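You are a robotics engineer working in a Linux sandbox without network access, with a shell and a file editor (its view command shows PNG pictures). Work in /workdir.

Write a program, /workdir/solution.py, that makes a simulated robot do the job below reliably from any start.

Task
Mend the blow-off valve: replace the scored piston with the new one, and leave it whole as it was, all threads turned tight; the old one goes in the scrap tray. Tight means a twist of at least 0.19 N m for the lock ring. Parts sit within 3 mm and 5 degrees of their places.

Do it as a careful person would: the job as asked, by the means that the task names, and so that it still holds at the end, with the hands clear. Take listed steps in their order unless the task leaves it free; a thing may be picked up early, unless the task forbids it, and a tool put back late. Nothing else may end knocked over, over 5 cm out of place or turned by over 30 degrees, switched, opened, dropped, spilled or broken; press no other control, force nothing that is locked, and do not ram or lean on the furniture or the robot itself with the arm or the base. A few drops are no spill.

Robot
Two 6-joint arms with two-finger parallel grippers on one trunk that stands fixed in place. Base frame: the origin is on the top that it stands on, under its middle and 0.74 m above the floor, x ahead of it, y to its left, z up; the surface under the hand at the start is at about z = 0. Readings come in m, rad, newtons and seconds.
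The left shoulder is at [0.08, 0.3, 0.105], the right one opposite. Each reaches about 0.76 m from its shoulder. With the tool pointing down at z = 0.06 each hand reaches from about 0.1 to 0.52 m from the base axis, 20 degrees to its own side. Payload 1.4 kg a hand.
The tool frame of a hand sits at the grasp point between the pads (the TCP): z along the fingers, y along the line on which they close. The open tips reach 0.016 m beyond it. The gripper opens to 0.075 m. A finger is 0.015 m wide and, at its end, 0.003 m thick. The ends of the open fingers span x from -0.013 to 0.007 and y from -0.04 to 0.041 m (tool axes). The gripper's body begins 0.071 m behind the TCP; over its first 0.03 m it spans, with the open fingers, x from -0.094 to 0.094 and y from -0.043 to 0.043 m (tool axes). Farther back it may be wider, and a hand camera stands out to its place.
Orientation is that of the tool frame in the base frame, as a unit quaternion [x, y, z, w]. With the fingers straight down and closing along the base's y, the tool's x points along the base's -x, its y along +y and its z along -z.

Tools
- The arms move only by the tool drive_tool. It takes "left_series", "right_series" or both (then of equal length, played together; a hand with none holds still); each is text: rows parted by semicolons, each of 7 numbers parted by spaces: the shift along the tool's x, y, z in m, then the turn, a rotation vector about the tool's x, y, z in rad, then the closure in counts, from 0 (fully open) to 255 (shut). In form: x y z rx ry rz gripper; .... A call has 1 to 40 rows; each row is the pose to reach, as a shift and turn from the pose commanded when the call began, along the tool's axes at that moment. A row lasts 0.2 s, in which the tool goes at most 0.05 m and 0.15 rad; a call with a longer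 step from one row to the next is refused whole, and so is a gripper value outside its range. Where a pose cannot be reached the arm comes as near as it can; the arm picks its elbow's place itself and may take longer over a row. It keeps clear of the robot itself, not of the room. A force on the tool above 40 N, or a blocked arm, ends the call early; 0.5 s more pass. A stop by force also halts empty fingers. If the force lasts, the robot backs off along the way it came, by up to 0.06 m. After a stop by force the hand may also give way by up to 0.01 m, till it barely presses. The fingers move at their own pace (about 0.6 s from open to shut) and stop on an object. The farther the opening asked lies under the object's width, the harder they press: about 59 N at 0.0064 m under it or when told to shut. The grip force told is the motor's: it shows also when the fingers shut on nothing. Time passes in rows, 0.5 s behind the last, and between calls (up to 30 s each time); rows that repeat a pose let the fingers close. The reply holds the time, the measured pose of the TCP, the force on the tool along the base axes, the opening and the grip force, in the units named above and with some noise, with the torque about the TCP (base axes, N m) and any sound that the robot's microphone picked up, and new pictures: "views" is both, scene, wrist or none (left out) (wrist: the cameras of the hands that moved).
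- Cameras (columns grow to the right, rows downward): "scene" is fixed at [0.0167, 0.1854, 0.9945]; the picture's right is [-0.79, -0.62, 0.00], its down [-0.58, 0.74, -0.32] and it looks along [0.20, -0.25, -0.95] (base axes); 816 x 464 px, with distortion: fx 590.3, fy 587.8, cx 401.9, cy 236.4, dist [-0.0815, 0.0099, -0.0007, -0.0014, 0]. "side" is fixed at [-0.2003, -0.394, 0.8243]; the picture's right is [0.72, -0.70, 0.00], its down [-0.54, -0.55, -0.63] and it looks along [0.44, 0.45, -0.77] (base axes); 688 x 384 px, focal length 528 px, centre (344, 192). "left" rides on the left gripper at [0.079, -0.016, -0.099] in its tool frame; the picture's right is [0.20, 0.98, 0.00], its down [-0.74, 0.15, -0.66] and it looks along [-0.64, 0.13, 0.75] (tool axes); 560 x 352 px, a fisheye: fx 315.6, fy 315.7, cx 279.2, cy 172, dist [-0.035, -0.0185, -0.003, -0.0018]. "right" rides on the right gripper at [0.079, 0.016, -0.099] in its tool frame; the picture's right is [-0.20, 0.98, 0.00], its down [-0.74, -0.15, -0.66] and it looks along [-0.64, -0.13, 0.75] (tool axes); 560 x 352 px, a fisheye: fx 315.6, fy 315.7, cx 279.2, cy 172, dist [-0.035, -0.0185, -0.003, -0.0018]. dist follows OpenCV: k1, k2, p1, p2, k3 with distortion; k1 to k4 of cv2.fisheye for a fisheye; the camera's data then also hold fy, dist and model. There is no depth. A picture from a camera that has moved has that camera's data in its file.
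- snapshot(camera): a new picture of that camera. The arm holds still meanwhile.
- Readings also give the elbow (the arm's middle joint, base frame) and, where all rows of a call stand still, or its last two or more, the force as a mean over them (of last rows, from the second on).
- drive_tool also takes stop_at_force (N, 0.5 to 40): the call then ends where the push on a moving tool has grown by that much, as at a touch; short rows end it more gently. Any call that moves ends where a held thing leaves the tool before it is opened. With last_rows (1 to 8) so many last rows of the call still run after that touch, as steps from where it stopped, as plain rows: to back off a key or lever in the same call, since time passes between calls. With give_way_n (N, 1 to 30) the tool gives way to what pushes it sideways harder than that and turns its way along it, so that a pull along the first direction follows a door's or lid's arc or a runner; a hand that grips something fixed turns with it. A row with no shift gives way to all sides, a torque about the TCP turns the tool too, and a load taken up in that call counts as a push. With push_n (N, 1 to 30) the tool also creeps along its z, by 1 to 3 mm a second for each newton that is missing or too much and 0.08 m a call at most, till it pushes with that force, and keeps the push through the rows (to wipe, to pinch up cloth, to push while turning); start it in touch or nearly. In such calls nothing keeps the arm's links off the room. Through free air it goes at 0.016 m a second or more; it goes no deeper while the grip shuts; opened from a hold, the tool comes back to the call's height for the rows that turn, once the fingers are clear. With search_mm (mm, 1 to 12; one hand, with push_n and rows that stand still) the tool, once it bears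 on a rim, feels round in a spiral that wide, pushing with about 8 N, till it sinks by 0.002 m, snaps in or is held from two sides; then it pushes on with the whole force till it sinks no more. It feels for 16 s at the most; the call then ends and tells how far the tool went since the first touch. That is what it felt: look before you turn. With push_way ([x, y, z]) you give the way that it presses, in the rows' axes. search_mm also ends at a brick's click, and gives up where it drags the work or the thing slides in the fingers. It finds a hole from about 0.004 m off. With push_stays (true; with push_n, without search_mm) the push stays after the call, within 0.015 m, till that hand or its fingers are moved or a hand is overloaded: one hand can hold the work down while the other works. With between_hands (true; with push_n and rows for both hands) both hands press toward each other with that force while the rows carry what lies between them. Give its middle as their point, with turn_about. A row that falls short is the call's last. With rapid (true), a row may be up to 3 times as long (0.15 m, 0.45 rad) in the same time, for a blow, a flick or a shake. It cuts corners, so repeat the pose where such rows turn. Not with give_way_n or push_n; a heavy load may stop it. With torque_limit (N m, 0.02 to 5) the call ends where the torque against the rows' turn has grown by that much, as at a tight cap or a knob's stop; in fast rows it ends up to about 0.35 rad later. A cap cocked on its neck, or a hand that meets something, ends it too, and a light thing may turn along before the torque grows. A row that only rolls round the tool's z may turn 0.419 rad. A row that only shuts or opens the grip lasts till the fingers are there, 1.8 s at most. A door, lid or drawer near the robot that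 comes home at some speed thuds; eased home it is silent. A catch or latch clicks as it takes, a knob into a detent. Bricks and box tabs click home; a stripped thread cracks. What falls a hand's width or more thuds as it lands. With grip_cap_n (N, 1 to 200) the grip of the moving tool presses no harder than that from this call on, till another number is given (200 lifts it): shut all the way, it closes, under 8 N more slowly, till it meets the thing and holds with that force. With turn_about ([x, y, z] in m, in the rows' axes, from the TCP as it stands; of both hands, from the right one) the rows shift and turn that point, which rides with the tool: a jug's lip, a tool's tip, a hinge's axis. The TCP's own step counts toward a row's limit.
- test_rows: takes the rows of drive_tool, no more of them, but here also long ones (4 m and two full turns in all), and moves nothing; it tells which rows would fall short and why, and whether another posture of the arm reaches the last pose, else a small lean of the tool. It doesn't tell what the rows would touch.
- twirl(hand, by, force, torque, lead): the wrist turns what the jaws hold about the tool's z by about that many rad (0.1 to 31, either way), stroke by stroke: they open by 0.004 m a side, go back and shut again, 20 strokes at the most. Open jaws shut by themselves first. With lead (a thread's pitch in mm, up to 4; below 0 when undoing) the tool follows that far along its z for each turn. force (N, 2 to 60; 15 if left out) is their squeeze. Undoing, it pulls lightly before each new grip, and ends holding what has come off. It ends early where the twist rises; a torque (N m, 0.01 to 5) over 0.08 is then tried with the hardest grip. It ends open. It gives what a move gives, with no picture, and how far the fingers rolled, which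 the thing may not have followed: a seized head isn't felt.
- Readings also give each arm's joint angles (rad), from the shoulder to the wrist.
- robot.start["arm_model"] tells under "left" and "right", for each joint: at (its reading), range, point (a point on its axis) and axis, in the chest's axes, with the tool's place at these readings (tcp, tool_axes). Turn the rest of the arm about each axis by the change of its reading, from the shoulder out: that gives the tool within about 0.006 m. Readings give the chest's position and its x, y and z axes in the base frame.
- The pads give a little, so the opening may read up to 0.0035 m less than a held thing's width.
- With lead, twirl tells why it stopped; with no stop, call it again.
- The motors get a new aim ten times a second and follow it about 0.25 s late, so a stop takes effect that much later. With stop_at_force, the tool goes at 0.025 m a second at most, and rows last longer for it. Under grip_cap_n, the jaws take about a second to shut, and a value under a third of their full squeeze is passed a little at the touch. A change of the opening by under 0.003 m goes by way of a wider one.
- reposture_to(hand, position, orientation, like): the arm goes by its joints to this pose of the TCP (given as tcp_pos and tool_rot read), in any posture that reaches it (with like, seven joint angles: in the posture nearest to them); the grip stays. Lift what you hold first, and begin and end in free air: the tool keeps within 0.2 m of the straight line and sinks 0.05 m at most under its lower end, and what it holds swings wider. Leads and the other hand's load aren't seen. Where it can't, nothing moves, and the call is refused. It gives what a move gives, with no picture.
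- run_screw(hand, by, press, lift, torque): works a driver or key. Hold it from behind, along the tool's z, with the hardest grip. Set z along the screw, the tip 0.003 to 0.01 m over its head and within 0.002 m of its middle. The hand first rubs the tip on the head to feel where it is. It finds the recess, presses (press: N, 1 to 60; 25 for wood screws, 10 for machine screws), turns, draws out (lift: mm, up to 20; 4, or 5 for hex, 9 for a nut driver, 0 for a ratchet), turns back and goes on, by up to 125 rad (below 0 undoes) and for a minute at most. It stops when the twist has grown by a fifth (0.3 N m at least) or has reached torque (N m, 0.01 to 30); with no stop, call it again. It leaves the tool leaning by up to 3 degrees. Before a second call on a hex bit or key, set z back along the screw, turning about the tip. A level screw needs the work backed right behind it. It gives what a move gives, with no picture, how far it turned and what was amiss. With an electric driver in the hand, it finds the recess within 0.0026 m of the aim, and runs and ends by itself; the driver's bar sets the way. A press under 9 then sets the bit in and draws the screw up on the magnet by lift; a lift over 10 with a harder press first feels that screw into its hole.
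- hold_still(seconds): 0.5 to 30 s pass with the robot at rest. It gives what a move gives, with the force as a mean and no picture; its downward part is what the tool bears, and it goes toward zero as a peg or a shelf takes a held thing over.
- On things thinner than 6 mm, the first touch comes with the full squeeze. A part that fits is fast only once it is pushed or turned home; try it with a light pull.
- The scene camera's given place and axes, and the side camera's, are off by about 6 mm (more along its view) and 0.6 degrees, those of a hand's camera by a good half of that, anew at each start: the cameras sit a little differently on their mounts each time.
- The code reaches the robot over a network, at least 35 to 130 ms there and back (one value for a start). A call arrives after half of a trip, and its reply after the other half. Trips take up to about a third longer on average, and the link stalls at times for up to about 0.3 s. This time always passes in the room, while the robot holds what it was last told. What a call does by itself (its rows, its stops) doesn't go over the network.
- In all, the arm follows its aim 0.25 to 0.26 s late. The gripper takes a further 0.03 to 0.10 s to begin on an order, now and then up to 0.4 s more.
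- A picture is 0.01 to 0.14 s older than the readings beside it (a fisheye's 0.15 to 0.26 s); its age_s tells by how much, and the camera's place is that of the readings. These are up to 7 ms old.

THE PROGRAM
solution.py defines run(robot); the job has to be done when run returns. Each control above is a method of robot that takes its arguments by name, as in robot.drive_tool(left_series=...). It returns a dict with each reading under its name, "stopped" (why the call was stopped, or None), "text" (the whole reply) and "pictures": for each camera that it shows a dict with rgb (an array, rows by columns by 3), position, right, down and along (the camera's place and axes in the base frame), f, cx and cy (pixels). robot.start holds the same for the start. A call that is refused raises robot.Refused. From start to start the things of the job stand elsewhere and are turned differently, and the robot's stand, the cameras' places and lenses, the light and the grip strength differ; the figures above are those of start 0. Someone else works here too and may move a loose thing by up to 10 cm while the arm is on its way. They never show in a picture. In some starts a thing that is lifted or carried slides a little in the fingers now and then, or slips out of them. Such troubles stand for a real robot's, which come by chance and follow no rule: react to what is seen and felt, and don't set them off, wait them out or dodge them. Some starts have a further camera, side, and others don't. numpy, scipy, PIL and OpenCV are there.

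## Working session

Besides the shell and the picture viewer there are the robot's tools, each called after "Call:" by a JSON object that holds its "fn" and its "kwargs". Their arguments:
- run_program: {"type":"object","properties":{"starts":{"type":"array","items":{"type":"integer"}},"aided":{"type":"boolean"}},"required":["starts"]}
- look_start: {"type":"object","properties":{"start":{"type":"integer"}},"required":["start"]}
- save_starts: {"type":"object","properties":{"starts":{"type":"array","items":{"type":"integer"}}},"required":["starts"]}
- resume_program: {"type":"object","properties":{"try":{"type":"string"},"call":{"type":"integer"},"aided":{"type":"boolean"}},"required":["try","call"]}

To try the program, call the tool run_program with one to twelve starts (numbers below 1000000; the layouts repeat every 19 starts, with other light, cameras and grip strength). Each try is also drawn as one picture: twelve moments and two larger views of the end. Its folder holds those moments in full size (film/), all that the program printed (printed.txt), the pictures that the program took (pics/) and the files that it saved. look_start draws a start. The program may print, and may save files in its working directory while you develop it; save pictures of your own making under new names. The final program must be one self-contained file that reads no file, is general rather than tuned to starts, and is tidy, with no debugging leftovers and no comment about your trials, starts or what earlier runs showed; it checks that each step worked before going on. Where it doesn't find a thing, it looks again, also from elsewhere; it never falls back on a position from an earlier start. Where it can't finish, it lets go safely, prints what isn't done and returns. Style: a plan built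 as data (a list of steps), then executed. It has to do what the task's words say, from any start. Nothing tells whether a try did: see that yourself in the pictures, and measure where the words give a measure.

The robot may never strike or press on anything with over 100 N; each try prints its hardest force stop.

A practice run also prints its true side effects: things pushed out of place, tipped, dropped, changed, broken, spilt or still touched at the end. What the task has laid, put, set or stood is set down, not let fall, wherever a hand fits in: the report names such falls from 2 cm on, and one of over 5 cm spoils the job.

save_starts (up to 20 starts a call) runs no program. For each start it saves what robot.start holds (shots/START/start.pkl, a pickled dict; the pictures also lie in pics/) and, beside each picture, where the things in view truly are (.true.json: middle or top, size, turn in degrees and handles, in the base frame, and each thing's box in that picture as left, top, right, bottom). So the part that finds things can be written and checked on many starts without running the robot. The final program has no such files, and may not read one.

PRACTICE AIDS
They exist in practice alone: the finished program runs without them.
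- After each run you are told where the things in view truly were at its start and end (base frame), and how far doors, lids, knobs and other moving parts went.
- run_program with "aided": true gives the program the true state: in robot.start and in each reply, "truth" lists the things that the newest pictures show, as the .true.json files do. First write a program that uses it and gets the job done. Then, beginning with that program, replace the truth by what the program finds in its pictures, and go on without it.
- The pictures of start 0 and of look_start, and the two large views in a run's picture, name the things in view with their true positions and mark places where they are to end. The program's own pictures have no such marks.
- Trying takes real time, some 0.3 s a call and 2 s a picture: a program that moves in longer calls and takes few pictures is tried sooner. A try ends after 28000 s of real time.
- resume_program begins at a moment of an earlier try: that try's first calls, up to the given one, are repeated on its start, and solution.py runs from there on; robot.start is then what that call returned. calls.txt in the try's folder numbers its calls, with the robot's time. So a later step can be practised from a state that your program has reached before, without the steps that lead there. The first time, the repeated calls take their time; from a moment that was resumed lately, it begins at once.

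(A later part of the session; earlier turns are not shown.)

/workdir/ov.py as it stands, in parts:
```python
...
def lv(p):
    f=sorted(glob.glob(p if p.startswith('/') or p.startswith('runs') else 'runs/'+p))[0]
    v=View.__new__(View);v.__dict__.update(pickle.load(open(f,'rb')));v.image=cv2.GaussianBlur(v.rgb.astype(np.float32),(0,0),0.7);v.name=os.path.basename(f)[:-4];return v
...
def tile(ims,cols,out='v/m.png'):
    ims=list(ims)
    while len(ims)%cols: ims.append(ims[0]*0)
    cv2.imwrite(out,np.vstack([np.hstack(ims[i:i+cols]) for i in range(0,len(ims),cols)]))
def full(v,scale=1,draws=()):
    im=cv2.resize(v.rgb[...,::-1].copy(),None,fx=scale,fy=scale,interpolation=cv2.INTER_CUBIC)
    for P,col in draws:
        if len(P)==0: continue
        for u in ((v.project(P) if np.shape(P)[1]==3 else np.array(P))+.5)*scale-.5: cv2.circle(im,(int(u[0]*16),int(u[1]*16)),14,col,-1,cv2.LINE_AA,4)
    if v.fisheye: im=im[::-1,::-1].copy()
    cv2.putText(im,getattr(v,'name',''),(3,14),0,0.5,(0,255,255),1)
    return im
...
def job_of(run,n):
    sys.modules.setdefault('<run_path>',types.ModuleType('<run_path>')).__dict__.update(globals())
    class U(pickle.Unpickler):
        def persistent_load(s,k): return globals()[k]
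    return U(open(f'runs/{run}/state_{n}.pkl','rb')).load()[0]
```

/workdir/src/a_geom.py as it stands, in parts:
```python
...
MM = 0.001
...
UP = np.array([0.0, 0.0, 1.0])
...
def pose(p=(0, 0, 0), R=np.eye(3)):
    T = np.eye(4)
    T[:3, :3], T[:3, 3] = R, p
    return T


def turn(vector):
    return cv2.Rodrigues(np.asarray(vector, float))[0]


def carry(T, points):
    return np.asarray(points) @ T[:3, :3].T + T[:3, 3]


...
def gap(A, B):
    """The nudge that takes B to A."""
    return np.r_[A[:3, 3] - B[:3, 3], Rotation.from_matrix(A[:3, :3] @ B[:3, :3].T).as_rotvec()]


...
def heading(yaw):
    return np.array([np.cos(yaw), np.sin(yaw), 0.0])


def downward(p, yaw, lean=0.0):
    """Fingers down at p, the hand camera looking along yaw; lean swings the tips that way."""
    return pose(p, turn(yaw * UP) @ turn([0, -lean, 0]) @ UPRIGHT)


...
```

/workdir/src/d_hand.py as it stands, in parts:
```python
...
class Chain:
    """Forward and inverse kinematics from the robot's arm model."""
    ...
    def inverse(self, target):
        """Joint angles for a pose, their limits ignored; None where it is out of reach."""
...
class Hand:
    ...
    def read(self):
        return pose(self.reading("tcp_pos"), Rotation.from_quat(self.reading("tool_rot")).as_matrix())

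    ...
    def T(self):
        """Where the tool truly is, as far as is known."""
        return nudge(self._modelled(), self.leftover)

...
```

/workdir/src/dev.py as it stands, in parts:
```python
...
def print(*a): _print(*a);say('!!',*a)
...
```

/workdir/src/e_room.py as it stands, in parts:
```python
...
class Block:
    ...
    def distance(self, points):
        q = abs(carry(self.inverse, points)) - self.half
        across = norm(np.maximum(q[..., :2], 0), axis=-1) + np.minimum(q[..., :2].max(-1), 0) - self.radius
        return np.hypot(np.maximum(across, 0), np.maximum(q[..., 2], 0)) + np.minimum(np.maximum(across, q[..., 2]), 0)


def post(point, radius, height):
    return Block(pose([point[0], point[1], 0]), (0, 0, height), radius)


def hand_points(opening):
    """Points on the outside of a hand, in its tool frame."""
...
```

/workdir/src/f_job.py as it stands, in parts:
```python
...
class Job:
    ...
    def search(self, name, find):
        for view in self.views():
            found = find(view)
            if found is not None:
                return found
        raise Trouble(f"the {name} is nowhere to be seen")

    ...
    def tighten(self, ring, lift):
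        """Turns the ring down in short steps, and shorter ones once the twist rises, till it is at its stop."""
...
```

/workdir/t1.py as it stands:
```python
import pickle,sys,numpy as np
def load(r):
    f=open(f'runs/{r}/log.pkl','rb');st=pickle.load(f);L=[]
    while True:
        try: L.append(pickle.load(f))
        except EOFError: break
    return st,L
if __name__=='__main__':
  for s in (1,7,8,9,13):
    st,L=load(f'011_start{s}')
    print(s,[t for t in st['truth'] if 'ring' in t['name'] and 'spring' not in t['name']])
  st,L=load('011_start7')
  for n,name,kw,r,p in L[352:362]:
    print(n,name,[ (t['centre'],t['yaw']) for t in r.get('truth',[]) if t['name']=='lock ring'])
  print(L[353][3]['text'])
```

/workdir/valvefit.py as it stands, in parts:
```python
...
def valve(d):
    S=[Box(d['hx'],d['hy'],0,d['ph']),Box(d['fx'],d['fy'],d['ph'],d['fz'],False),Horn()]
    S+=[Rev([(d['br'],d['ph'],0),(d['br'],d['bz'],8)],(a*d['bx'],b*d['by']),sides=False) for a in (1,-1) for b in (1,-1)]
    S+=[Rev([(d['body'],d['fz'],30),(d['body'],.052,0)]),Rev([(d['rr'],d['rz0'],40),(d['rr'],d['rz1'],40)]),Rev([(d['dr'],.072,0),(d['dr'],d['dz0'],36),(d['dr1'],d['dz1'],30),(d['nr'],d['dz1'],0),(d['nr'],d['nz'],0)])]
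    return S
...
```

```bash
cd /workdir && cat > a3.py <<'E'
exec(open('ov.py').read())
from t1 import load
np.set_printoptions(precision=3)
def trace(run,hand):
    st,L=load(run)
    chest=pose(st["chest position"],np.array(st["chest axes"]).T);ch=Chain(st['arm_model'][hand],chest)
    rd=lambda r:pose(r[hand+'_tcp_pos'],Rotation.from_quat(r[hand+'_tool_rot']).as_matrix())
    cmd=rd(st);out=[]
    for n,name,kw,r,p in L:
        if name=='drive_tool' and hand+'_series' in kw:
            row=np.array(kw[hand+'_series'].split(';')[-1].split(),float)
            cmd=cmd@pose(row[:3],turn(row[3:6]))
            bad=r['stopped'] or 'out of reach' in r['text']
            if bad: cmd=rd(r)
            out.append((n,ch.inverse(cmd),np.array(r[hand+'_joint angles'])[ch.used],gap(cmd,rd(r)),bool(bad),r[hand+'_ft_torque'],r[hand+'_wrist_force']))
    return out
if __name__=='__main__':
  for n,qc,q,g,bad,tq,F in trace('013_start15','left'):
    if q[3]>1.37 or bad: print(n,qc,q,(g*np.r_[[1e3]*3,[57.3]*3]).round(1),bad,tq,F)
E
python3 a3.py | head -50
```

```text
2 [-1.2    0.05   1.655  1.436  1.571 -0.   ] [-1.199  0.052  1.651  1.438  1.571  0.002] [-0.7 -0.5 -0.3 -0.  -0.   0.1] False [0.02, -0.05, 0.02] [0.4, -1.2, 0.0]
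7 [-1.2    0.05   1.655  1.436  1.571 -0.   ] [-1.199  0.052  1.651  1.438  1.569  0.   ] [-0.7 -0.5 -0.3  0.1  0.1  0.1] False [0.01, 0.01, 0.01] [1.0, 0.4, 0.3]
8 [ 0.946 -0.124  1.824  1.442  1.571  0.002] [ 0.953 -0.12   1.819  1.447  1.571  0.002] [ 1.   0.8 -0.7 -0.2 -0.2  0.4] False [-0.11, 0.04, 0.04] [-2.9, 3.1, -3.6]
149 [1.283 0.891 0.643 1.5   1.548 0.059] [1.285 0.901 0.648 1.403 1.546 0.058] [-6.2 21.8  6.3  4.5  1.3 -0. ] False [-0.59, -0.14, -0.01] [1.6, -4.2, -0.8]
150 [1.283 0.89  0.642 1.516 1.548 0.059] [1.285 0.887 0.667 1.407 1.55  0.059] [-6.2 21.7  5.3  4.9  1.5  0. ] False [-0.74, -0.17, -0.01] [-2.4, 8.1, -6.2]
151 [1.283 0.892 0.636 1.537 1.548 0.059] [1.286 0.892 0.656 1.405 1.546 0.059] [-6.4 27.5  5.9  6.   1.7  0.3] False [-0.68, -0.14, -0.09] [4.0, -13.0, 0.8]
153 [1.293 0.834 0.591 1.492 1.568 0.063] [1.293 0.843 0.602 1.407 1.566 0.063] [-5.  18.6  5.2  3.7  0.9  0. ] False [-0.52, -0.15, -0.04] [1.2, -2.7, -1.8]
154 [0.9   0.587 0.898 1.414 1.572 0.05 ] [0.901 0.588 0.895 1.415 1.571 0.051] [0. 0. 0. 0. 0. 0.] True [-0.62, -0.47, 0.03] [1.7, -2.2, -1.0]
155 [0.891 0.583 0.91  1.408 1.571 0.05 ] [0.89  0.583 0.916 1.417 1.574 0.051] [ 1.5 -3.1  2.2 -0.9 -0.5  0. ] False [-0.56, -0.46, -0.08] [0.3, -1.1, -2.1]
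156 [0.882 0.578 0.923 1.402 1.57  0.05 ] [0.88  0.579 0.925 1.417 1.574 0.052] [ 1.5 -4.   1.2 -1.  -0.5 -0.2] False [-0.57, -0.46, 0.04] [-2.6, 2.1, -5.4]
159 [0.87  0.567 0.913 1.415 1.574 0.047] [0.869 0.567 0.913 1.415 1.573 0.047] [0. 0. 0. 0. 0. 0.] True [-0.67, -0.53, -0.02] [-3.5, 3.9, -6.1]
161 [0.869 0.565 0.919 1.419 1.572 0.046] [0.869 0.564 0.92  1.419 1.571 0.045] [0. 0. 0. 0. 0. 0.] True [-0.51, -0.52, 0.1] [6.8, -9.0, 3.1]
162 [1.002 0.605 0.829 1.415 1.571 0.049] [1.004 0.606 0.827 1.415 1.573 0.049] [0. 0. 0. 0. 0. 0.] True [-0.66, -0.41, 0.02] [-3.0, 4.9, -5.1]
163 [1.075 0.65  0.8   1.418 1.565 0.048] [1.075 0.649 0.801 1.417 1.566 0.049] [0. 0. 0. 0. 0. 0.] True [-0.72, -0.36, -0.02] [3.1, -4.8, -0.3]
164 [1.065 0.649 0.806 1.415 1.564 0.048] [1.063 0.627 0.831 1.419 1.567 0.051] [ 1.5 -6.3 -2.2 -0.4 -0.1 -0.3] False [-0.62, -0.4, -0.02] [0.9, -1.1, -2.3]
165 [1.056 0.648 0.812 1.412 1.563 0.049] [1.052 0.627 0.846 1.421 1.569 0.051] [ 2.1 -9.  -0.1 -1.3 -0.3 -0.5] False [-0.68, -0.37, 0.07] [-5.9, 10.0, -10.3]
168 [1.042 0.62  0.826 1.416 1.567 0.049] [1.042 0.621 0.824 1.417 1.567 0.049] [0. 0. 0. 0. 0. 0.] True [-0.74, -0.45, 0.03] [-4.3, 6.0, -8.3]
170 [1.044 0.619 0.828 1.419 1.569 0.048] [1.044 0.62  0.826 1.419 1.569 0.049] [0. 0. 0. 0. 0. 0.] True [-0.67, -0.41, -0.04] [0.4, -0.7, -2.8]
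171 [1.36  0.721 0.617 1.432 1.575 0.036] [1.36  0.723 0.613 1.435 1.576 0.037] [0. 0. 0. 0. 0. 0.] True [-0.65, -0.15, -0.03] [-0.1, 1.2, -3.8]
172 [1.544 0.777 0.54  1.463 1.571 0.03 ] [1.543 0.778 0.538 1.464 1.571 0.03 ] [0. 0. 0. 0. 0. 0.] True [-0.57, -0.06, 0.02] [0.6, -4.7, -0.7]
173 [1.535 0.795 0.509 1.479 1.571 0.032] [1.534 0.782 0.541 1.461 1.571 0.03 ] [-0.2 -0.9  1.9 -0.1 -0.   0.1] False [-0.52, -0.04, 0.0] [0.2, 2.9, -3.6]
174 [1.527 0.814 0.474 1.496 1.57  0.034] [1.524 0.775 0.56  1.457 1.567 0.035] [-0.4 -3.8  3.3 -0.5 -0.1 -0. ] False [-0.45, -0.03, 0.02] [-0.4, 2.0, -2.7]
176 [1.518 0.766 0.706 1.314 1.573 0.037] [1.52  0.759 0.737 1.374 1.574 0.035] [  1.4 -19.7   7.3  -4.8  -0.1   0.2] False [0.02, -0.01, 0.0] [0.0, -4.6, 1.8]
177 [1.518 0.786 0.548 1.452 1.573 0.035] [1.518 0.791 0.539 1.457 1.573 0.033] [0. 0. 0. 0. 0. 0.] True [-0.55, -0.05, -0.02] [-0.8, 3.6, -5.2]
179 [1.519 0.788 0.533 1.459 1.573 0.034] [1.518 0.789 0.532 1.459 1.574 0.033] [0. 0. 0. 0. 0. 0.] True [-0.6, -0.02, -0.03] [0.1, -3.2, -0.5]
180 [1.756 0.563 0.933 1.303 1.582 0.003] [1.758 0.565 0.929 1.306 1.583 0.003] [0. 0. 0. 0. 0. 0.] True [0.0, -0.01, 0.02] [-0.4, -5.3, 0.3]
181 [1.757 0.567 0.926 1.308 1.585 0.003] [1.758 0.565 0.929 1.306 1.583 0.003] [0. 0. 0. 0. 0. 0.] True [0.02, 0.02, 0.0] [-0.1, -4.2, 0.0]
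186 [1.739 0.572 1.036 1.18  1.589 0.004] [1.74  0.571 1.037 1.18  1.588 0.005] [0. 0. 0. 0. 0. 0.] True [0.01, 0.02, 0.05] [-0.5, -2.1, 0.3]
187 [1.744 0.611 0.717 1.459 1.591 0.009] [1.742 0.599 0.74  1.447 1.592 0.012] [-1.  -0.9  0.1  0.2 -0.1 -0.2] False [-0.09, -0.02, 0.07] [1.8, 11.6, -9.9]
189 [1.745 0.627 0.623 1.503 1.593 0.013] [1.745 0.628 0.62  1.504 1.593 0.012] [0. 0. 0. 0. 0. 0.] True [-0.26, 0.06, 0.02] [0.7, 2.7, -4.2]
190 [ 1.879  0.432  0.964  1.367  1.604 -0.022] [ 1.878  0.435  0.96   1.368  1.604 -0.021] [0. 0. 0. 0. 0. 0.] True [0.07, -0.03, 0.07] [-2.6, -10.9, 7.9]
191 [ 1.878  0.431  0.966  1.365  1.604 -0.023] [ 1.878  0.433  0.963  1.367  1.604 -0.023] [0. 0. 0. 0. 0. 0.] True [0.01, 0.01, 0.0] [-0.7, -3.2, 0.6]
192 [ 1.878  0.431  0.966  1.365  1.604 -0.023] [ 1.878  0.433  0.963  1.367  1.604 -0.023] [0. 0. 0. 0. 0. 0.] True [0.06, 0.0, -0.01] [-0.4, -2.4, 0.8]
197 [ 1.854  0.439  0.95   1.363  1.592 -0.006] [ 1.854  0.44   0.948  1.365  1.592 -0.007] [0. 0. 0. 0. 0. 0.] True [0.09, -0.03, 0.06] [-2.2, -7.4, 4.2]
198 [ 1.859  0.493  0.721  1.509  1.595 -0.006] [ 1.859  0.494  0.719  1.51   1.595 -0.005] [0. 0. 0. 0. 0. 0.] True [-0.2, 0.07, -0.05] [-0.8, -2.0, -0.4]
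200 [ 1.863  0.38   0.767  1.464  1.595 -0.006] [ 1.866  0.384  0.759  1.496  1.595 -0.007] [-0.6 -6.4  2.  -1.6  0.6  0.3] False [-0.05, 0.04, 0.0] [1.0, 5.9, -6.8]
```

```bash
cd /workdir && cat > a4.py <<'E'
exec(open('a3.py').read().split("if __name__")[0])
for run in '013_start2','013_start3','013_start4','013_start12','013_start16','013_start17','013_start18','013_start6','013_start11':
  for h in 'left','right':
    t=trace(run,h)
    if len(t)<20: continue
    G=np.array([g*np.r_[[1e3]*3,[57.3]*3] for n,qc,q,g,bad,tq,F in t]);D=np.array([qc-q for n,qc,q,g,bad,tq,F in t if qc is not None])
    print(run,h,len(t),'median',np.median(G,0).round(1),'p90',np.percentile(abs(G),90,axis=0).round(1),'dq med',(np.median(D,0)*1e3).round())
for n,qc,q,g,bad,tq,F in trace('013_start14','right'):
    if 140<n<175: print(n,qc,q,(g*np.r_[[1e3]*3,[57.3]*3]).round(1),bad,tq,F)
E
python3 a4.py; grep -n "^#1[4-7][0-9] \|^==\|^--" runs/013_start14/out.txt | sed -n '/== 5/,$p' | head -50 | cut -c1-170
```

```text
013_start2 right 304 median [ 0.6  0.2 -0.5  0.1 -0.2 -0.1] p90 [1.7 1.4 3.2 0.4 0.5 1.1] dq med [-0. -1.  3. -5.  2.  1.]
013_start3 left 351 median [ 0.9 -1.   0.1 -0.1 -0.2 -0.1] p90 [2.5 2.8 3.2 0.5 0.7 1.1] dq med [ 1.  3. -5. -2.  1. -1.]
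013_start3 right 20 median [-0.3 -0.2  0.  -0.   0.1  0.1] p90 [1.  0.9 2.  0.3 0.3 0.2] dq med [ 0.  1.  1. -0.  1. -0.]
013_start4 left 314 median [ 0.8 -0.2  0.5 -0.1 -0.1  0. ] p90 [2.3 1.1 3.3 0.4 0.3 0.9] dq med [-1.  2. -3. -0.  0. -1.]
013_start4 right 21 median [-0.2  0.1  0.5 -0.   0.1  0. ] p90 [0.8 1.2 2.3 0.3 0.2 0.2] dq med [ 0.  2. -1.  1.  0. -0.]
013_start12 left 304 median [ 0.8 -0.2  0.1 -0.  -0.3  0. ] p90 [1.9 1.2 3.  0.5 0.6 1. ] dq med [ 0. -1.  1. -4.  3. -0.]
013_start12 right 22 median [ 0.4 -0.  -0.1 -0.  -0.1  0. ] p90 [1.  0.8 1.9 0.2 0.3 0.2] dq med [-0. -0. -2.  0.  0. -0.]
013_start16 left 24 median [-0.   0.2  0.2 -0.  -0.1 -0.1] p90 [0.9 0.9 2.9 0.4 0.3 0.2] dq med [ 0. -2.  1. -2.  1.  0.]
013_start16 right 220 median [-0.4 -0.1  0.4  0.1 -0.1  0. ] p90 [1.2 0.9 2.7 0.3 0.3 0.4] dq med [ 1. -4.  3. -2.  0.  1.]
013_start17 left 212 median [ 0.4 -0.3  0.9 -0.2 -0.2 -0. ] p90 [1.2 1.3 3.3 0.5 0.4 0.3] dq med [-0. -3. -1. -1.  0. -0.]
013_start18 left 137 median [-0.5  0.  -0.1 -0.  -0.1 -0.1] p90 [2.2 1.  3.1 0.3 0.7 0.6] dq med [ 1. -3.  3. -2.  1.  1.]
013_start6 left 125 median [ 0.4  0.1  1.  -0.1 -0.1  0. ] p90 [2.  1.2 3.1 0.6 0.6 0.9] dq med [-1. -3.  0.  0. -0.  0.]
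013_start6 right 60 median [-0.  -0.3  0.7  0.2 -0.  -0. ] p90 [1.1 1.3 2.9 0.4 0.2 0.2] dq med [-2. -3.  2. -0. -2. -1.]
013_start11 left 166 median [-0.1 -0.1  0.6 -0.1 -0.1 -0. ] p90 [1.  0.9 2.7 0.4 0.4 0.5] dq med [ 0. -2. -0.  1.  0.  1.]
013_start11 right 30 median [ 0.1  0.2  0.6  0.1  0.1 -0. ] p90 [0.8 0.7 1.7 0.2 0.3 0.2] dq med [-0. -1. -2.  2. -1. -1.]
141 [ 0.542  0.446  1.642  1.147  1.58  -0.855] [ 0.541  0.436  1.648  1.143  1.58  -0.853] [ 0.1  0.3 -1.9 -0.2  0.4  0. ] False [0.01, 0.04, 0.01] [-0.2, 0.8, 1.5]
142 [ 0.542  0.454  1.66   1.121  1.58  -0.855] [ 0.545  0.454  1.663  1.121  1.578 -0.853] [ 1.  -0.3  0.8  0.  -0.3 -0.1] False [-0.01, -0.06, 0.04] [-2.1, -2.3, -1.6]
143 [ 0.542  0.459  1.67   1.107  1.58  -0.855] [ 0.546  0.452  1.667  1.112  1.583 -0.85 ] [ 0.2 -0.9 -2.9  0.   0.3 -0. ] False [0.04, -0.01, 0.07] [-0.4, 0.2, 0.9]
144 [ 0.542  0.455  1.661  1.12   1.58  -0.855] [ 0.55   0.452  1.667  1.112  1.583 -0.852] [ 0.8 -2.   0.8  0.   0.3 -0.2] False [-0.07, 0.03, 0.01] [1.8, 1.0, 0.7]
145 [ 0.542  0.455  1.661  1.12   1.58  -0.855] [ 0.546  0.452  1.667  1.114  1.583 -0.852] [ 0.3 -0.8  0.8 -0.   0.2 -0. ] False [0.02, -0.01, -0.01] [-0.7, -0.2, -0.5]
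146 [ 0.545  0.403  1.44   1.389  1.578 -0.851] [ 0.548  0.412  1.449  1.381  1.583 -0.85 ] [ 0.1 -0.6  4.5  0.4 -0.2 -0.2] False [-0.05, 0.0, 0.0] [-0.1, 0.3, -0.3]
148 [ 1.001  0.314  1.481  1.438  1.58  -1.752] [ 1.005  0.307  1.492  1.433  1.581 -1.751] [ 1.5  0.4  0.3 -0.   0.1 -0.2] False [-0.01, 0.1, -0.09] [2.8, 5.0, 2.6]
149 [ 1.001  0.314  1.481  1.438  1.58  -1.752] [ 1.002  0.307  1.492  1.433  1.58  -1.751] [ 1.   0.8  0.5 -0.   0.1  0.1] False [-0.01, 0.0, 0.01] [-0.9, 0.7, -0.4]
151 [ 0.994  0.331  1.625  1.28   1.576 -1.754] [ 0.997  0.326  1.628  1.272  1.574 -1.754] [ 0.1 -1.9 -0.7 -0.4  0.2 -0.1] False [0.09, 0.0, 0.05] [-1.7, -2.6, -1.9]
152 [ 0.993  0.329  1.632  1.28   1.576 -1.755] [ 0.995  0.325  1.632  1.272  1.576 -1.758] [-1.  -2.9 -1.4 -0.7  0.5 -0.2] False [-0.03, -0.04, -0.03] [-0.8, -2.4, -1.0]
153 [ 0.993  0.33   1.635  1.284  1.575 -1.753] [ 0.995  0.325  1.632  1.272  1.576 -1.754] [-1.7 -4.  -2.4 -1.   0.6 -0.2] False [0.02, 0.04, -0.02] [-0.2, 1.1, 1.3]
155 [ 0.998  0.324  1.646  1.279  1.579 -1.745] [ 0.997  0.318  1.641  1.264  1.58  -1.752] [-3.7 -4.7 -3.1 -1.3  0.9 -0.3] False [-0.02, -0.05, 0.0] [1.0, 1.2, 1.6]
156 [ 1.001  0.326  1.648  1.283  1.577 -1.741] [ 1.     0.321  1.637  1.269  1.583 -1.745] [-4.7 -5.2 -3.9 -1.2  1.2 -0.3] False [-0.04, -0.05, 0.02] [-1.7, -3.1, 0.8]
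158 [ 1.     0.325  1.652  1.285  1.571 -1.743] [ 1.002  0.312  1.649  1.257  1.585 -1.744] [-5.7 -6.3 -4.9 -1.6  1.9 -0.3] False [-0.01, -0.01, 0.0] [-0.1, 0.8, 1.6]
160 [ 1.     0.325  1.652  1.285  1.571 -1.743] [ 1.002  0.314  1.651  1.265  1.581 -1.742] [-4.1 -4.3 -4.  -1.4  1.5 -0.1] False [0.05, -0.04, 0.06] [-0.3, -0.6, 1.4]
162 [ 1.006  0.323  1.484  1.463  1.581 -1.734] [ 1.004  0.319  1.506  1.443  1.581 -1.742] [-0.4  1.   4.4 -0.1 -0.  -0.3] False [0.01, -0.02, 0.02] [0.0, -1.5, -1.5]
164 [ 0.452  0.05   1.682  1.525  1.579 -0.112] [ 0.45   0.049  1.682  1.524  1.578 -0.113] [0. 0. 0. 0. 0. 0.] True [-0.05, 0.04, 0.04] [0.5, 1.5, -0.1]
165 [ 0.45   0.049  1.699  1.509  1.579 -0.108] [ 0.447  0.047  1.709  1.51   1.58  -0.106] [ 1.8  1.5  1.2  0.3 -0.4  0.4] False [0.02, -0.04, 0.01] [0.7, 1.2, 0.1]
166 [ 0.448  0.048  1.715  1.493  1.578 -0.105] [ 0.445  0.044  1.724  1.491  1.578 -0.106] [ 1.1  1.4  1.   0.1 -0.2  0.1] False [0.0, -0.01, 0.02] [0.4, 0.2, 0.0]
168 [ 0.444  0.052  1.861  1.343  1.575 -0.103] [ 0.442  0.045  1.869  1.344  1.578 -0.106] [ 1.9  2.1 -0.1  0.2 -0.2 -0. ] False [-0.07, -0.02, 0.03] [-0.7, 0.3, -0.5]
169 [ 0.444  0.047  1.72   1.49   1.575 -0.103] [ 0.445  0.045  1.726  1.492  1.578 -0.098] [ 1.8  1.1  0.7  0.4 -0.3  0.3] False [0.01, 0.03, 0.02] [-1.3, -0.7, -2.3]
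171 [ 0.441  0.045  1.694  1.526  1.578 -0.101] [ 0.442  0.045  1.693  1.525  1.578 -0.099] [0. 0. 0. 0. 0. 0.] True [-0.01, 0.04, -0.1] [-0.5, 1.1, -0.7]
172 [ 0.445  0.039  1.694  1.525  1.577 -0.105] [ 0.445  0.038  1.695  1.525  1.578 -0.105] [0. 0. 0. 0. 0. 0.] True [-0.01, 0.02, -0.06] [0.8, 0.2, -1.3]
173 [ 0.446  0.034  1.694  1.527  1.576 -0.105] [ 0.445  0.033  1.695  1.525  1.576 -0.106] [0. 0. 0. 0. 0. 0.] True [-0.01, 0.04, -0.05] [1.3, -0.5, -0.5]
174 [ 0.461  0.038  1.698  1.519  1.576 -0.105] [ 0.464  0.035  1.695  1.517  1.576 -0.108] [-0.8 -1.3 -1.2 -0.3  0.4 -0.4] False [-0.03, 0.01, 0.0] [-2.1, -0.5, -2.6]
247:== 5 scrap scored piston real 553 cpu 15
248:-- take_off scored piston right
249:#148 24 t282 r [ -0.2  -0.5 122.5] tilt [0.1 0.1] roll 103 F [2.8, 5.0, 2.6] Tz -0.09 w 46.5 0.1
250:#149 1 t283 r [  0.4  -1.  122.3] tilt [0.1 0.1] roll 103 F [-0.9, 0.7, -0.4] Tz 0.01 w 34.5 0.0
252:#151 9 t286 r [ 2.5  1.7 80.5] tilt [0.2 0.4] roll 103 F [-1.7, -2.6, -1.9] Tz 0.05 w 33.4 0.0
253:#152 6 t287 r [ 2.7  0.8 80.2] tilt [0.3 0.3] roll 104 F [-0.8, -2.4, -1.0] Tz -0.03 w 33.4 0.0
254:#153 6 t289 r [ 2.3  0.8 80.4] tilt [0.2 0.4] roll 103 F [-0.2, 1.1, 1.3] Tz -0.02 w 33.4 0.2
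256:#155 6 t291 r [ 3.7  0.3 80.3] tilt [0.4 0.4] roll 104 F [1.0, 1.2, 1.6] Tz 0.0 w 33.4 0.1
257:#156 6 t293 r [ 2.8  0.1 80.2] tilt [0.3 0. ] roll 103 F [-1.7, -3.1, 0.8] Tz 0.02 w 33.4 0.1
259:#158 6 t295 r [ 2.5  0.7 80.6] tilt [0.8 0.4] roll 103 F [-0.1, 0.8, 1.6] Tz 0.0 w 33.4 0.1
261:-- grip scored piston
262:#160 1 {'grip_cap_n': 35} t297 r [ 1.1 -1.4 78.9] tilt [0.4 0.3] roll 103 F [-0.3, -0.6, 1.4] Tz 0.06 w 10.9 32.5
267:#162 10 t300 r [ -2.3  -5.4 113.6] tilt [-1.  -1.9] roll 103 F [0.0, -1.5, -1.5] Tz 0.02 w 10.9 32.5 part [-5.1 -7.2 65.2]
272:-- set_down
273:#164 36 t307 r [ -15.8 -183.5  151.7] tilt [-0.9 -1.1] roll 4 F [0.5, 1.5, -0.1] Tz 0.04 w 10.9 32.1 part [ -15.4 -183.6  104. ]
274:#165 6 t309 r [ -17.7 -185.3  146.3] tilt [-1.3 -1.3] roll 3 F [0.7, 1.2, 0.1] Tz 0.01 w 10.9 33.1 part [ -17.6 -185.6   98.6]
275:#166 6 t311 r [ -16.7 -185.5  142.6] tilt [-1.1 -1.1] roll 3 F [0.4, 0.2, 0.0] Tz 0.02 w 10.9 32.4 part [ -16.4 -185.6   94.9]
280:#168 6 t312 r [ -17.3 -186.3  105.9] tilt [-1.2 -1. ] roll 3 F [-0.7, 0.3, -0.5] Tz 0.03 w 10.9 32.5 part [ -17.  -186.4   58. ]
281:-- touch_down
282:#169 15 t316 r [ -17.5 -185.4  142. ] tilt [-1.4 -1.1] roll 3 F [-1.3, -0.7, -2.3] Tz 0.02 w 10.9 33.0 part [ -17.3 -185.6   94.1]
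286:-- touch_down
287:#171 15 t318 r [ -17.8 -186.6  150.4] tilt [-1.4 -1.1] roll 3 F [-0.5, 1.1, -0.7] Tz -0.1 w 10.9 32.7 part [ -17.6 -186.9  102.5]
289:-- recover scored piston
290:-- free_hand
291:#172 3 t318 r [ -18.5 -185.9  151.7] tilt [-1.1 -1. ] roll 3 F [0.8, 0.2, -1.3] Tz -0.06 w 10.9 32.3 part [ -18.1 -186.   103.8]
292:-- set_down
293:#173 15 t319 r [ -19.1 -185.6  153. ] tilt [-0.9 -0.8] roll 3 F [1.3, -0.5, -0.5] Tz -0.05 w 10.9 32.2 part [ -18.5 -185.6  105.1]
294:#174 6 t321 r [ -18.7 -180.5  152.2] tilt [-0.5 -0.5] roll 3 F [-2.1, -0.5, -2.6] Tz 0.0 w 10.9 32.2 part [ -17.9 -180.2  104.4]
295:#175 6 t323 r [ -19.2 -177.9  150.5] tilt [-0.6 -0.6] roll 3 F [0.1, -0.8, -1.0] Tz 0.01 w 10.9 32.7 part [ -18.4 -177.6  102.6]
299:#177 6 t324 r [ -18.4 -175.6  116.3] tilt [-0.4 -0.6] roll 3 F [-0.9, -0.3, -1.3] Tz -0.01 w 10.9 32.3 part [ -17.5 -175.3   68.6]
300:-- touch_down
301:#178 18 t327 r [ -19.1 -174.6  153.9] tilt [-0.6 -0.6] roll 3 F [-1.6, -0.8, -2.7] Tz 0.03 w 10.9 32.8 part [ -18.4 -174.3  106.2]
305:-- touch_down
308:-- recover scored piston
309:-- free_hand
311:-- set_down
319:-- touch_down
324:-- touch_down
327:-- recover scored piston
328:-- free_hand
330:-- set_down
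338:-- touch_down
343:-- touch_down
346:-- recover scored piston
347:-- free_hand
349:-- set_down
357:-- touch_down
362:-- touch_down
365:-- recover scored piston
366:-- free_hand
```

```bash
cd /workdir && ls runs/013_start14/film runs/013_start14/pics | head -40; sed -n 247,272p runs/013_start14/out.txt | cut -c1-170; python3 - <<'E'
exec(open('/workdir/ov.py').read())
j=job_of('013_start14',147);print(j.bench.valve[:3,3],j.bench.tray[:3,3],{p.name:T[:3,3] for p,T in j.bench.loose.items()},j.bench.leaflet)
tile([full(lv('013_start14/views/%04d*'%n),1.6) for n in (150,154,157,159)],2)
E
```

```text
runs/013_start14/film:
00_0s.png
01_15s.png
02_43s.png
03_68s.png
04_94s.png
05_130s.png
06_156s.png
07_203s.png
08_239s.png
09_300s.png
10_355s.png
11_420s.png

runs/013_start14/pics:
000_left.json
000_left.png
000_right.json
000_right.png
000_scene.json
000_scene.png
000_side.json
000_side.png
007_scene.json
007_scene.png
008_scene.json
008_scene.png
012_right.json
012_right.png
013_right.json
013_right.png
015_right.json
015_right.png
018_right.json
018_right.png
020_right.json
020_right.png
024_right.json
024_right.png
026_right.json
== 5 scrap scored piston real 553 cpu 15
-- take_off scored piston right
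#148 24 t282 r [ -0.2  -0.5 122.5] tilt [0.1 0.1] roll 103 F [2.8, 5.0, 2.6] Tz -0.09 w 46.5 0.1
#149 1 t283 r [  0.4  -1.  122.3] tilt [0.1 0.1] roll 103 F [-0.9, 0.7, -0.4] Tz 0.01 w 34.5 0.0
      fit valve 0.74 [ 0.4 -0.3  1.   0.1  0.2 -0.3] at 
#151 9 t286 r [ 2.5  1.7 80.5] tilt [0.2 0.4] roll 103 F [-1.7, -2.6, -1.9] Tz 0.05 w 33.4 0.0
#152 6 t287 r [ 2.7  0.8 80.2] tilt [0.3 0.3] roll 104 F [-0.8, -2.4, -1.0] Tz -0.03 w 33.4 0.0
#153 6 t289 r [ 2.3  0.8 80.4] tilt [0.2 0.4] roll 103 F [-0.2, 1.1, 1.3] Tz -0.02 w 33.4 0.2
      fit valve 0.70 [-0.9  0.3  0.1  0.1 -0.3 -0.2] at 
#155 6 t291 r [ 3.7  0.3 80.3] tilt [0.4 0.4] roll 104 F [1.0, 1.2, 1.6] Tz 0.0 w 33.4 0.1
#156 6 t293 r [ 2.8  0.1 80.2] tilt [0.3 0. ] roll 103 F [-1.7, -3.1, 0.8] Tz 0.02 w 33.4 0.1
      fit valve 0.71 [-0.6 -0.7 -0.1 -0.1  0.2  0. ] at 
#158 6 t295 r [ 2.5  0.7 80.6] tilt [0.8 0.4] roll 103 F [-0.1, 0.8, 1.6] Tz 0.0 w 33.4 0.1
      fit valve 0.71 [-0.2 -0.1  0.5 -0.1  0.  -0.1] at 
-- grip scored piston
#160 1 {'grip_cap_n': 35} t297 r [ 1.1 -1.4 78.9] tilt [0.4 0.3] roll 103 F [-0.3, -0.6, 1.4] Tz 0.06 w 10.9 32.5
      truth scored piston [265 -21  57] y-90 t1
      fit scored piston 0.60 [ 0.1  0.9 -0.4  0.1 -0.5  0. ] at [-1.7  0.9 48.6]
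      hold [-1.7  0.9 48.6] lean 0.8
      fit valve 0.71 [ 0.3  0.3 -0.6  0.2 -0.2 -0. ] at 
#162 10 t300 r [ -2.3  -5.4 113.6] tilt [-1.  -1.9] roll 103 F [0.0, -1.5, -1.5] Tz 0.02 w 10.9 32.5 part [-5.1 -7.2 65.2]
      truth scored piston [261 -26  91] y-90 t2
      fit scored piston 0.63 [ 0.3 -0.8 -0.9  0.  -0.8 -0. ] at [-1.4  0.  47.7]
      hold [-1.4  0.  47.7] lean 1.6
      fit valve 0.76 [-0.3  0.2 -0.2  0.2  0.3  0.4] at 
-- set_down
[ 0.26 -0.01  0.  ] [ 0.25 -0.2  -0.  ] {'new piston': array([ 0.18,  0.12, -0.  ]), 'lock ring': array([ 0.13, -0.06,  0.  ]), 'dome': array([0.14, 0.03, 0.  ]), 'spring seat': array([ 0.14, -0.15,  0.  ]), 'spring': array([ 0.35, -0.14, -0.  ])} [array([ 0.44, -0.37], dtype=float32), array([0.37, 0.04], dtype=float32)]
```

View /workdir/v/m.png

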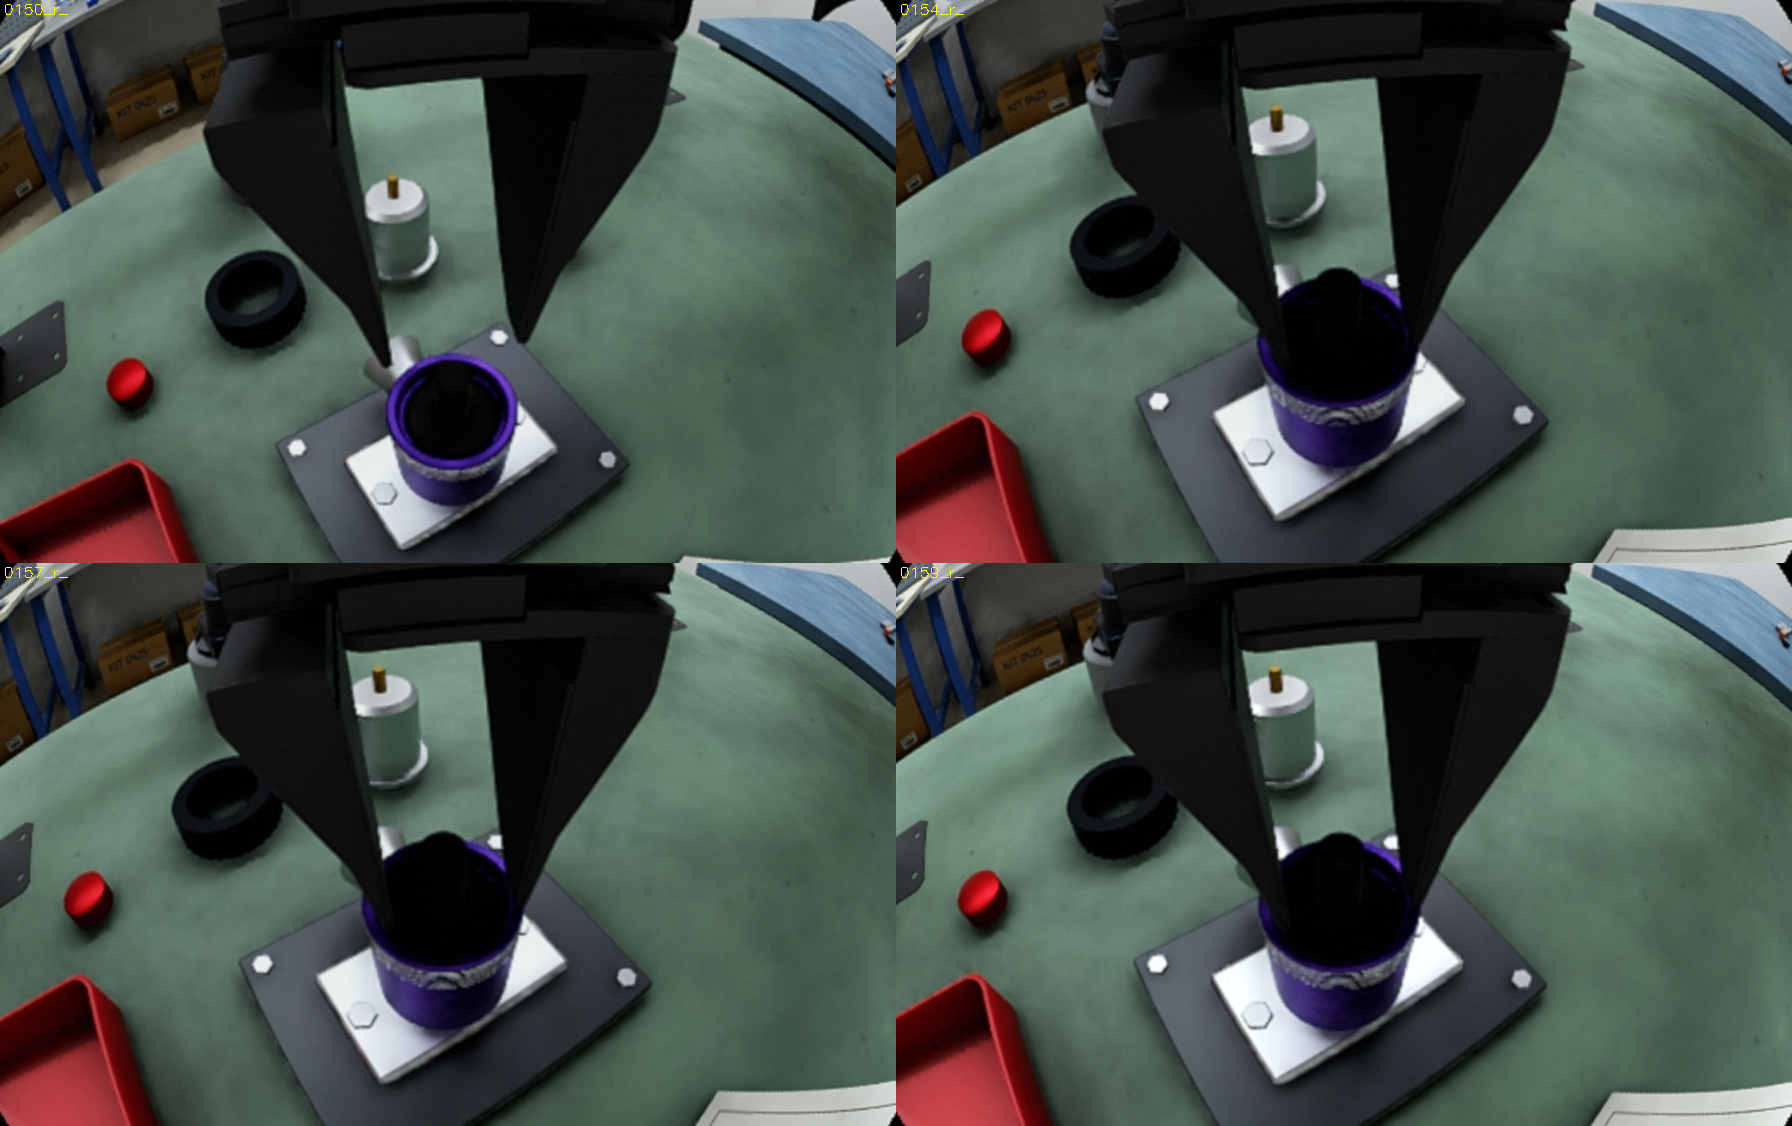

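View /workdir/runs/013_start14/film.png

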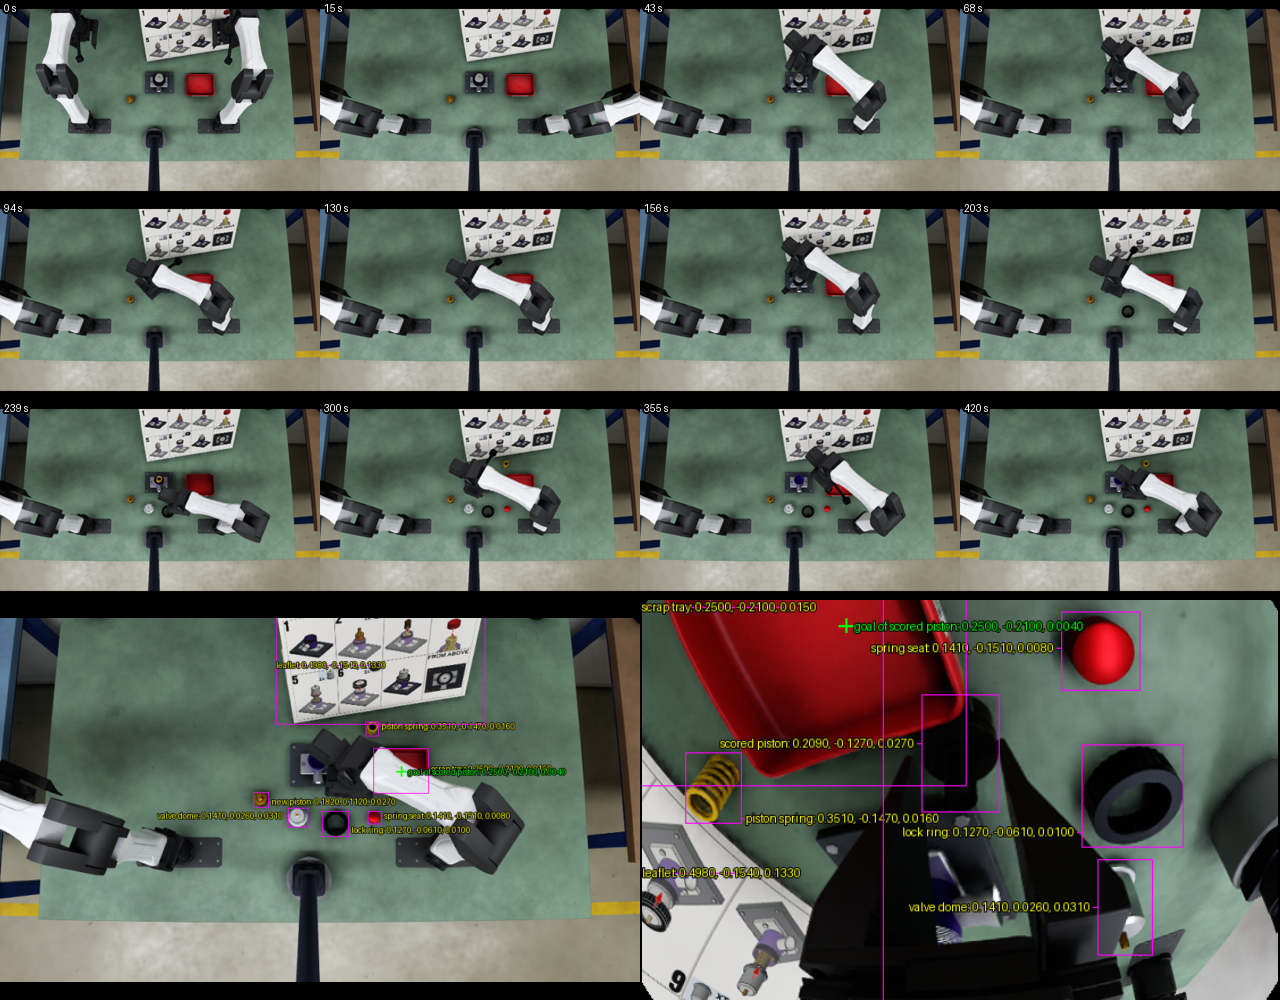

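```bash
cd /workdir && cat > tl.py <<'E'
"tighten trace: true ring yaw and z, Tz"
import sys,glob,numpy as np
from t1 import load
for a in sys.argv[1:]:
  for d in sorted(glob.glob('runs/'+a)):
    txt=open(d+'/out.txt').read()
    if '-- tighten' not in txt: continue
    import re
    n0=int(re.search(r'-- tighten.*?\n#(\d+)',txt,re.S)[1])
    st,L=load(d[5:]);seq=[];ring=None
    for n,name,kw,r,p in L:
        for t in r.get('truth',[]):
            if t['name']=='lock ring' and 'centre' in t: ring=t
        if n>=n0 and name=='drive_tool':
            h='left' if 'left_series' in kw else 'right'
            seq.append((r[h+'_ft_torque'][2],ring['yaw'] if ring else 0,ring['centre'][2] if ring else 0,r[h+'_finger_force']>10))
    last=max(i for i,s in enumerate(seq) if s[3])
    y0=[t for t in st['truth'] if t['name']=='lock ring'][0] if 'truth' in st else {'yaw':0,'centre':[0,0,0]}
    print(d[5:],'start yaw',y0['yaw'],'z',y0['centre'][2],'|',' '.join('%.2f%s(%.0f)'%(s[0],'' if s[3] else 'o',s[1]) for s in seq[last-13:last+3]),'z',seq[-1][2])
E
python3 tl.py '013_*'; cat runs/013_start2/printed.txt
```

```text
013_start12 start yaw -90.0 z 0.062 | 0.08(71) 0.15(55) 0.13(40) 0.05(24) 0.10(8) 0.12(-8) 0.10(-24) 0.23(-39) 0.27(-42) 0.39(-46) 0.35(-49) 0.40(-53) 0.45(-56) 0.72(-57) 0.11o(-57) -0.02o(-57) z 0.062
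013_start2 start yaw -90.0 z 0.062 | -0.05o(81) 0.05(81) 0.06(66) 0.09(51) 0.08(35) 0.09(19) 0.05(3) 0.04(-13) 0.29(-28) 0.29(-31) 0.33(-34) 0.36(-38) 0.43(-42) 0.83(-42) 0.08o(-42) 0.00o(-42) z 0.062
013_start3 start yaw -90.0 z 0.062 | -0.01o(87) 0.06o(87) -0.09(87) 0.10(71) 0.04(55) 0.04(40) 0.10(23) 0.06(7) 0.11(-8) 0.11(-24) 0.33(-38) 0.43(-40) 0.38(-43) 0.58(-46) 0.08o(-45) -0.03o(-45) z 0.062
013_start4 start yaw -90.0 z 0.062 | 0.10(-107) 0.03o(-107) -0.03o(-107) -0.03o(-107) 0.05(-107) 0.04(-121) 0.10(-137) 0.03(-154) 0.09(-170) 0.03(174) 0.11(159) 0.21(143) 0.41(128) 0.61(127) 0.07o(127) -0.04o(127) z 0.062
```

```bash
cd /workdir && cat > a5.py <<'E'
exec(open('ov.py').read())
import re,itertools
D=[]
for l in open('runs/014_start10/out.txt').read().split('\n')[2:]:
    if l: a=l.split();D.append((float(a[0]),float(a[1]),float(a[2]),200-5*(int(re.search(r'row (\d+)',l)[1])-2)))
base=np.array([.06,.3,0]);b=-.7
def pts(y0,y1):
    P=hand_points(0.033);P=P[:-12]
    cam=np.array([[x,y,z] for x in (60,97) for y in (y0,(y0+y1)/2,y1) for z in (-85,-120)])*MM
    return np.vstack([P,cam])
rs=np.arange(200,50,-2.5)
def rmin(P,blocks,lean,z,roll):
    Q=carry(downward(base+z*UP,b+roll,lean),P)[None]+rs[:,None,None]*MM*heading(b)
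    d=np.min([k.distance(Q).min(1) for k in blocks],0)
    bad=np.nonzero(d<0)[0];return rs[max(bad[0]-1,0)] if len(bad) else 50
res=[]
for (y0,y1),R,H,R2,H2 in itertools.product([(-34,34),(-34,2),(-38,6)],(.055,.06,.065),(.13,.14,.15),(.03,.04,.05),(.165,.18,.2)):
    P=pts(y0,y1);bl=[post(base,R,H),post(base,R2,H2)]
    e=np.array([rmin(P,bl,*d[:3])-d[3] for d in D if d[1]<.1]);res.append((np.sqrt((e**2).mean()),e.min(),e.max(),y0,y1,R,H,R2,H2))
for r in sorted(res)[:6]: print(np.round(r,3))
_,_,_,y0,y1,R,H,R2,H2=sorted(res)[0];P=pts(y0,y1);bl=[post(base,R,H),post(base,R2,H2)]
for i in range(0,len(D),9): print(D[i][:2],[(d[2],d[3],int(rmin(P,bl,*d[:3]))) for d in sorted(D[i:i+9])])
E
python3 a5.py
```

```text
[ 10.95 -27.5   27.5  -34.     2.     0.07   0.13   0.03   0.2 ]
[ 11.43 -27.5   27.5  -34.     2.     0.07   0.13   0.03   0.18]
[ 11.54 -27.5   35.   -38.     6.     0.07   0.13   0.03   0.2 ]
[ 11.65 -27.5   27.5  -34.     2.     0.06   0.13   0.03   0.2 ]
[ 11.82 -27.5   35.   -38.     6.     0.07   0.13   0.03   0.18]
[ 11.97 -27.5   35.   -38.     6.     0.06   0.13   0.03   0.2 ]
(0.0, 0.049) [(-1.3, 110, 110), (-0.9, 100, 100), (-0.6, 140, 115), (-0.3, 155, 132), (0.0, 155, 127), (0.3, 110, 107), (0.6, 90, 87), (0.9, 100, 100), (1.3, 110, 110)]
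(0.0, 0.08) [(-1.3, 100, 105), (-0.9, 95, 97), (-0.6, 115, 115), (-0.3, 125, 132), (0.0, 125, 127), (0.3, 80, 107), (0.6, 90, 85), (0.9, 95, 97), (1.3, 100, 105)]
(0.0, 0.11) [(-1.3, 90, 90), (-0.9, 90, 87), (-0.6, 85, 115), (-0.3, 95, 132), (0.0, 95, 127), (0.3, 80, 107), (0.6, 85, 82), (0.9, 90, 87), (1.3, 90, 90)]
(-0.15, 0.049) [(-1.3, 105, 105), (-0.9, 105, 92), (-0.6, 130, 112), (-0.3, 135, 120), (0.0, 135, 115), (0.3, 100, 100), (0.6, 80, 82), (0.9, 95, 92), (1.3, 105, 105)]
(-0.15, 0.08) [(-1.3, 95, 102), (-0.9, 90, 92), (-0.6, 95, 112), (-0.3, 110, 120), (0.0, 110, 115), (0.3, 75, 100), (0.6, 85, 82), (0.9, 90, 92), (1.3, 100, 102)]
(-0.15, 0.11) [(-1.3, 85, 90), (-0.9, 90, 87), (-0.6, 85, 82), (-0.3, 85, 77), (0.0, 85, 72), (0.3, 80, 77), (0.6, 85, 82), (0.9, 90, 87), (1.3, 90, 90)]
(-0.3, 0.049) [(-1.3, 105, 100), (-0.9, 105, 87), (-0.6, 115, 105), (-0.3, 115, 102), (0.0, 115, 97), (0.3, 90, 90), (0.6, 75, 85), (0.9, 85, 87), (1.3, 100, 100)]
(-0.3, 0.08) [(-1.3, 95, 100), (-0.9, 85, 87), (-0.6, 95, 105), (-0.3, 100, 102), (0.0, 95, 97), (0.3, 75, 90), (0.6, 80, 85), (0.9, 90, 87), (1.3, 95, 100)]
(-0.3, 0.11) [(-1.3, 85, 90), (-0.9, 85, 87), (-0.6, 85, 85), (-0.3, 85, 80), (0.0, 80, 75), (0.3, 85, 80), (0.6, 90, 85), (0.9, 90, 87), (1.3, 85, 90)]
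```

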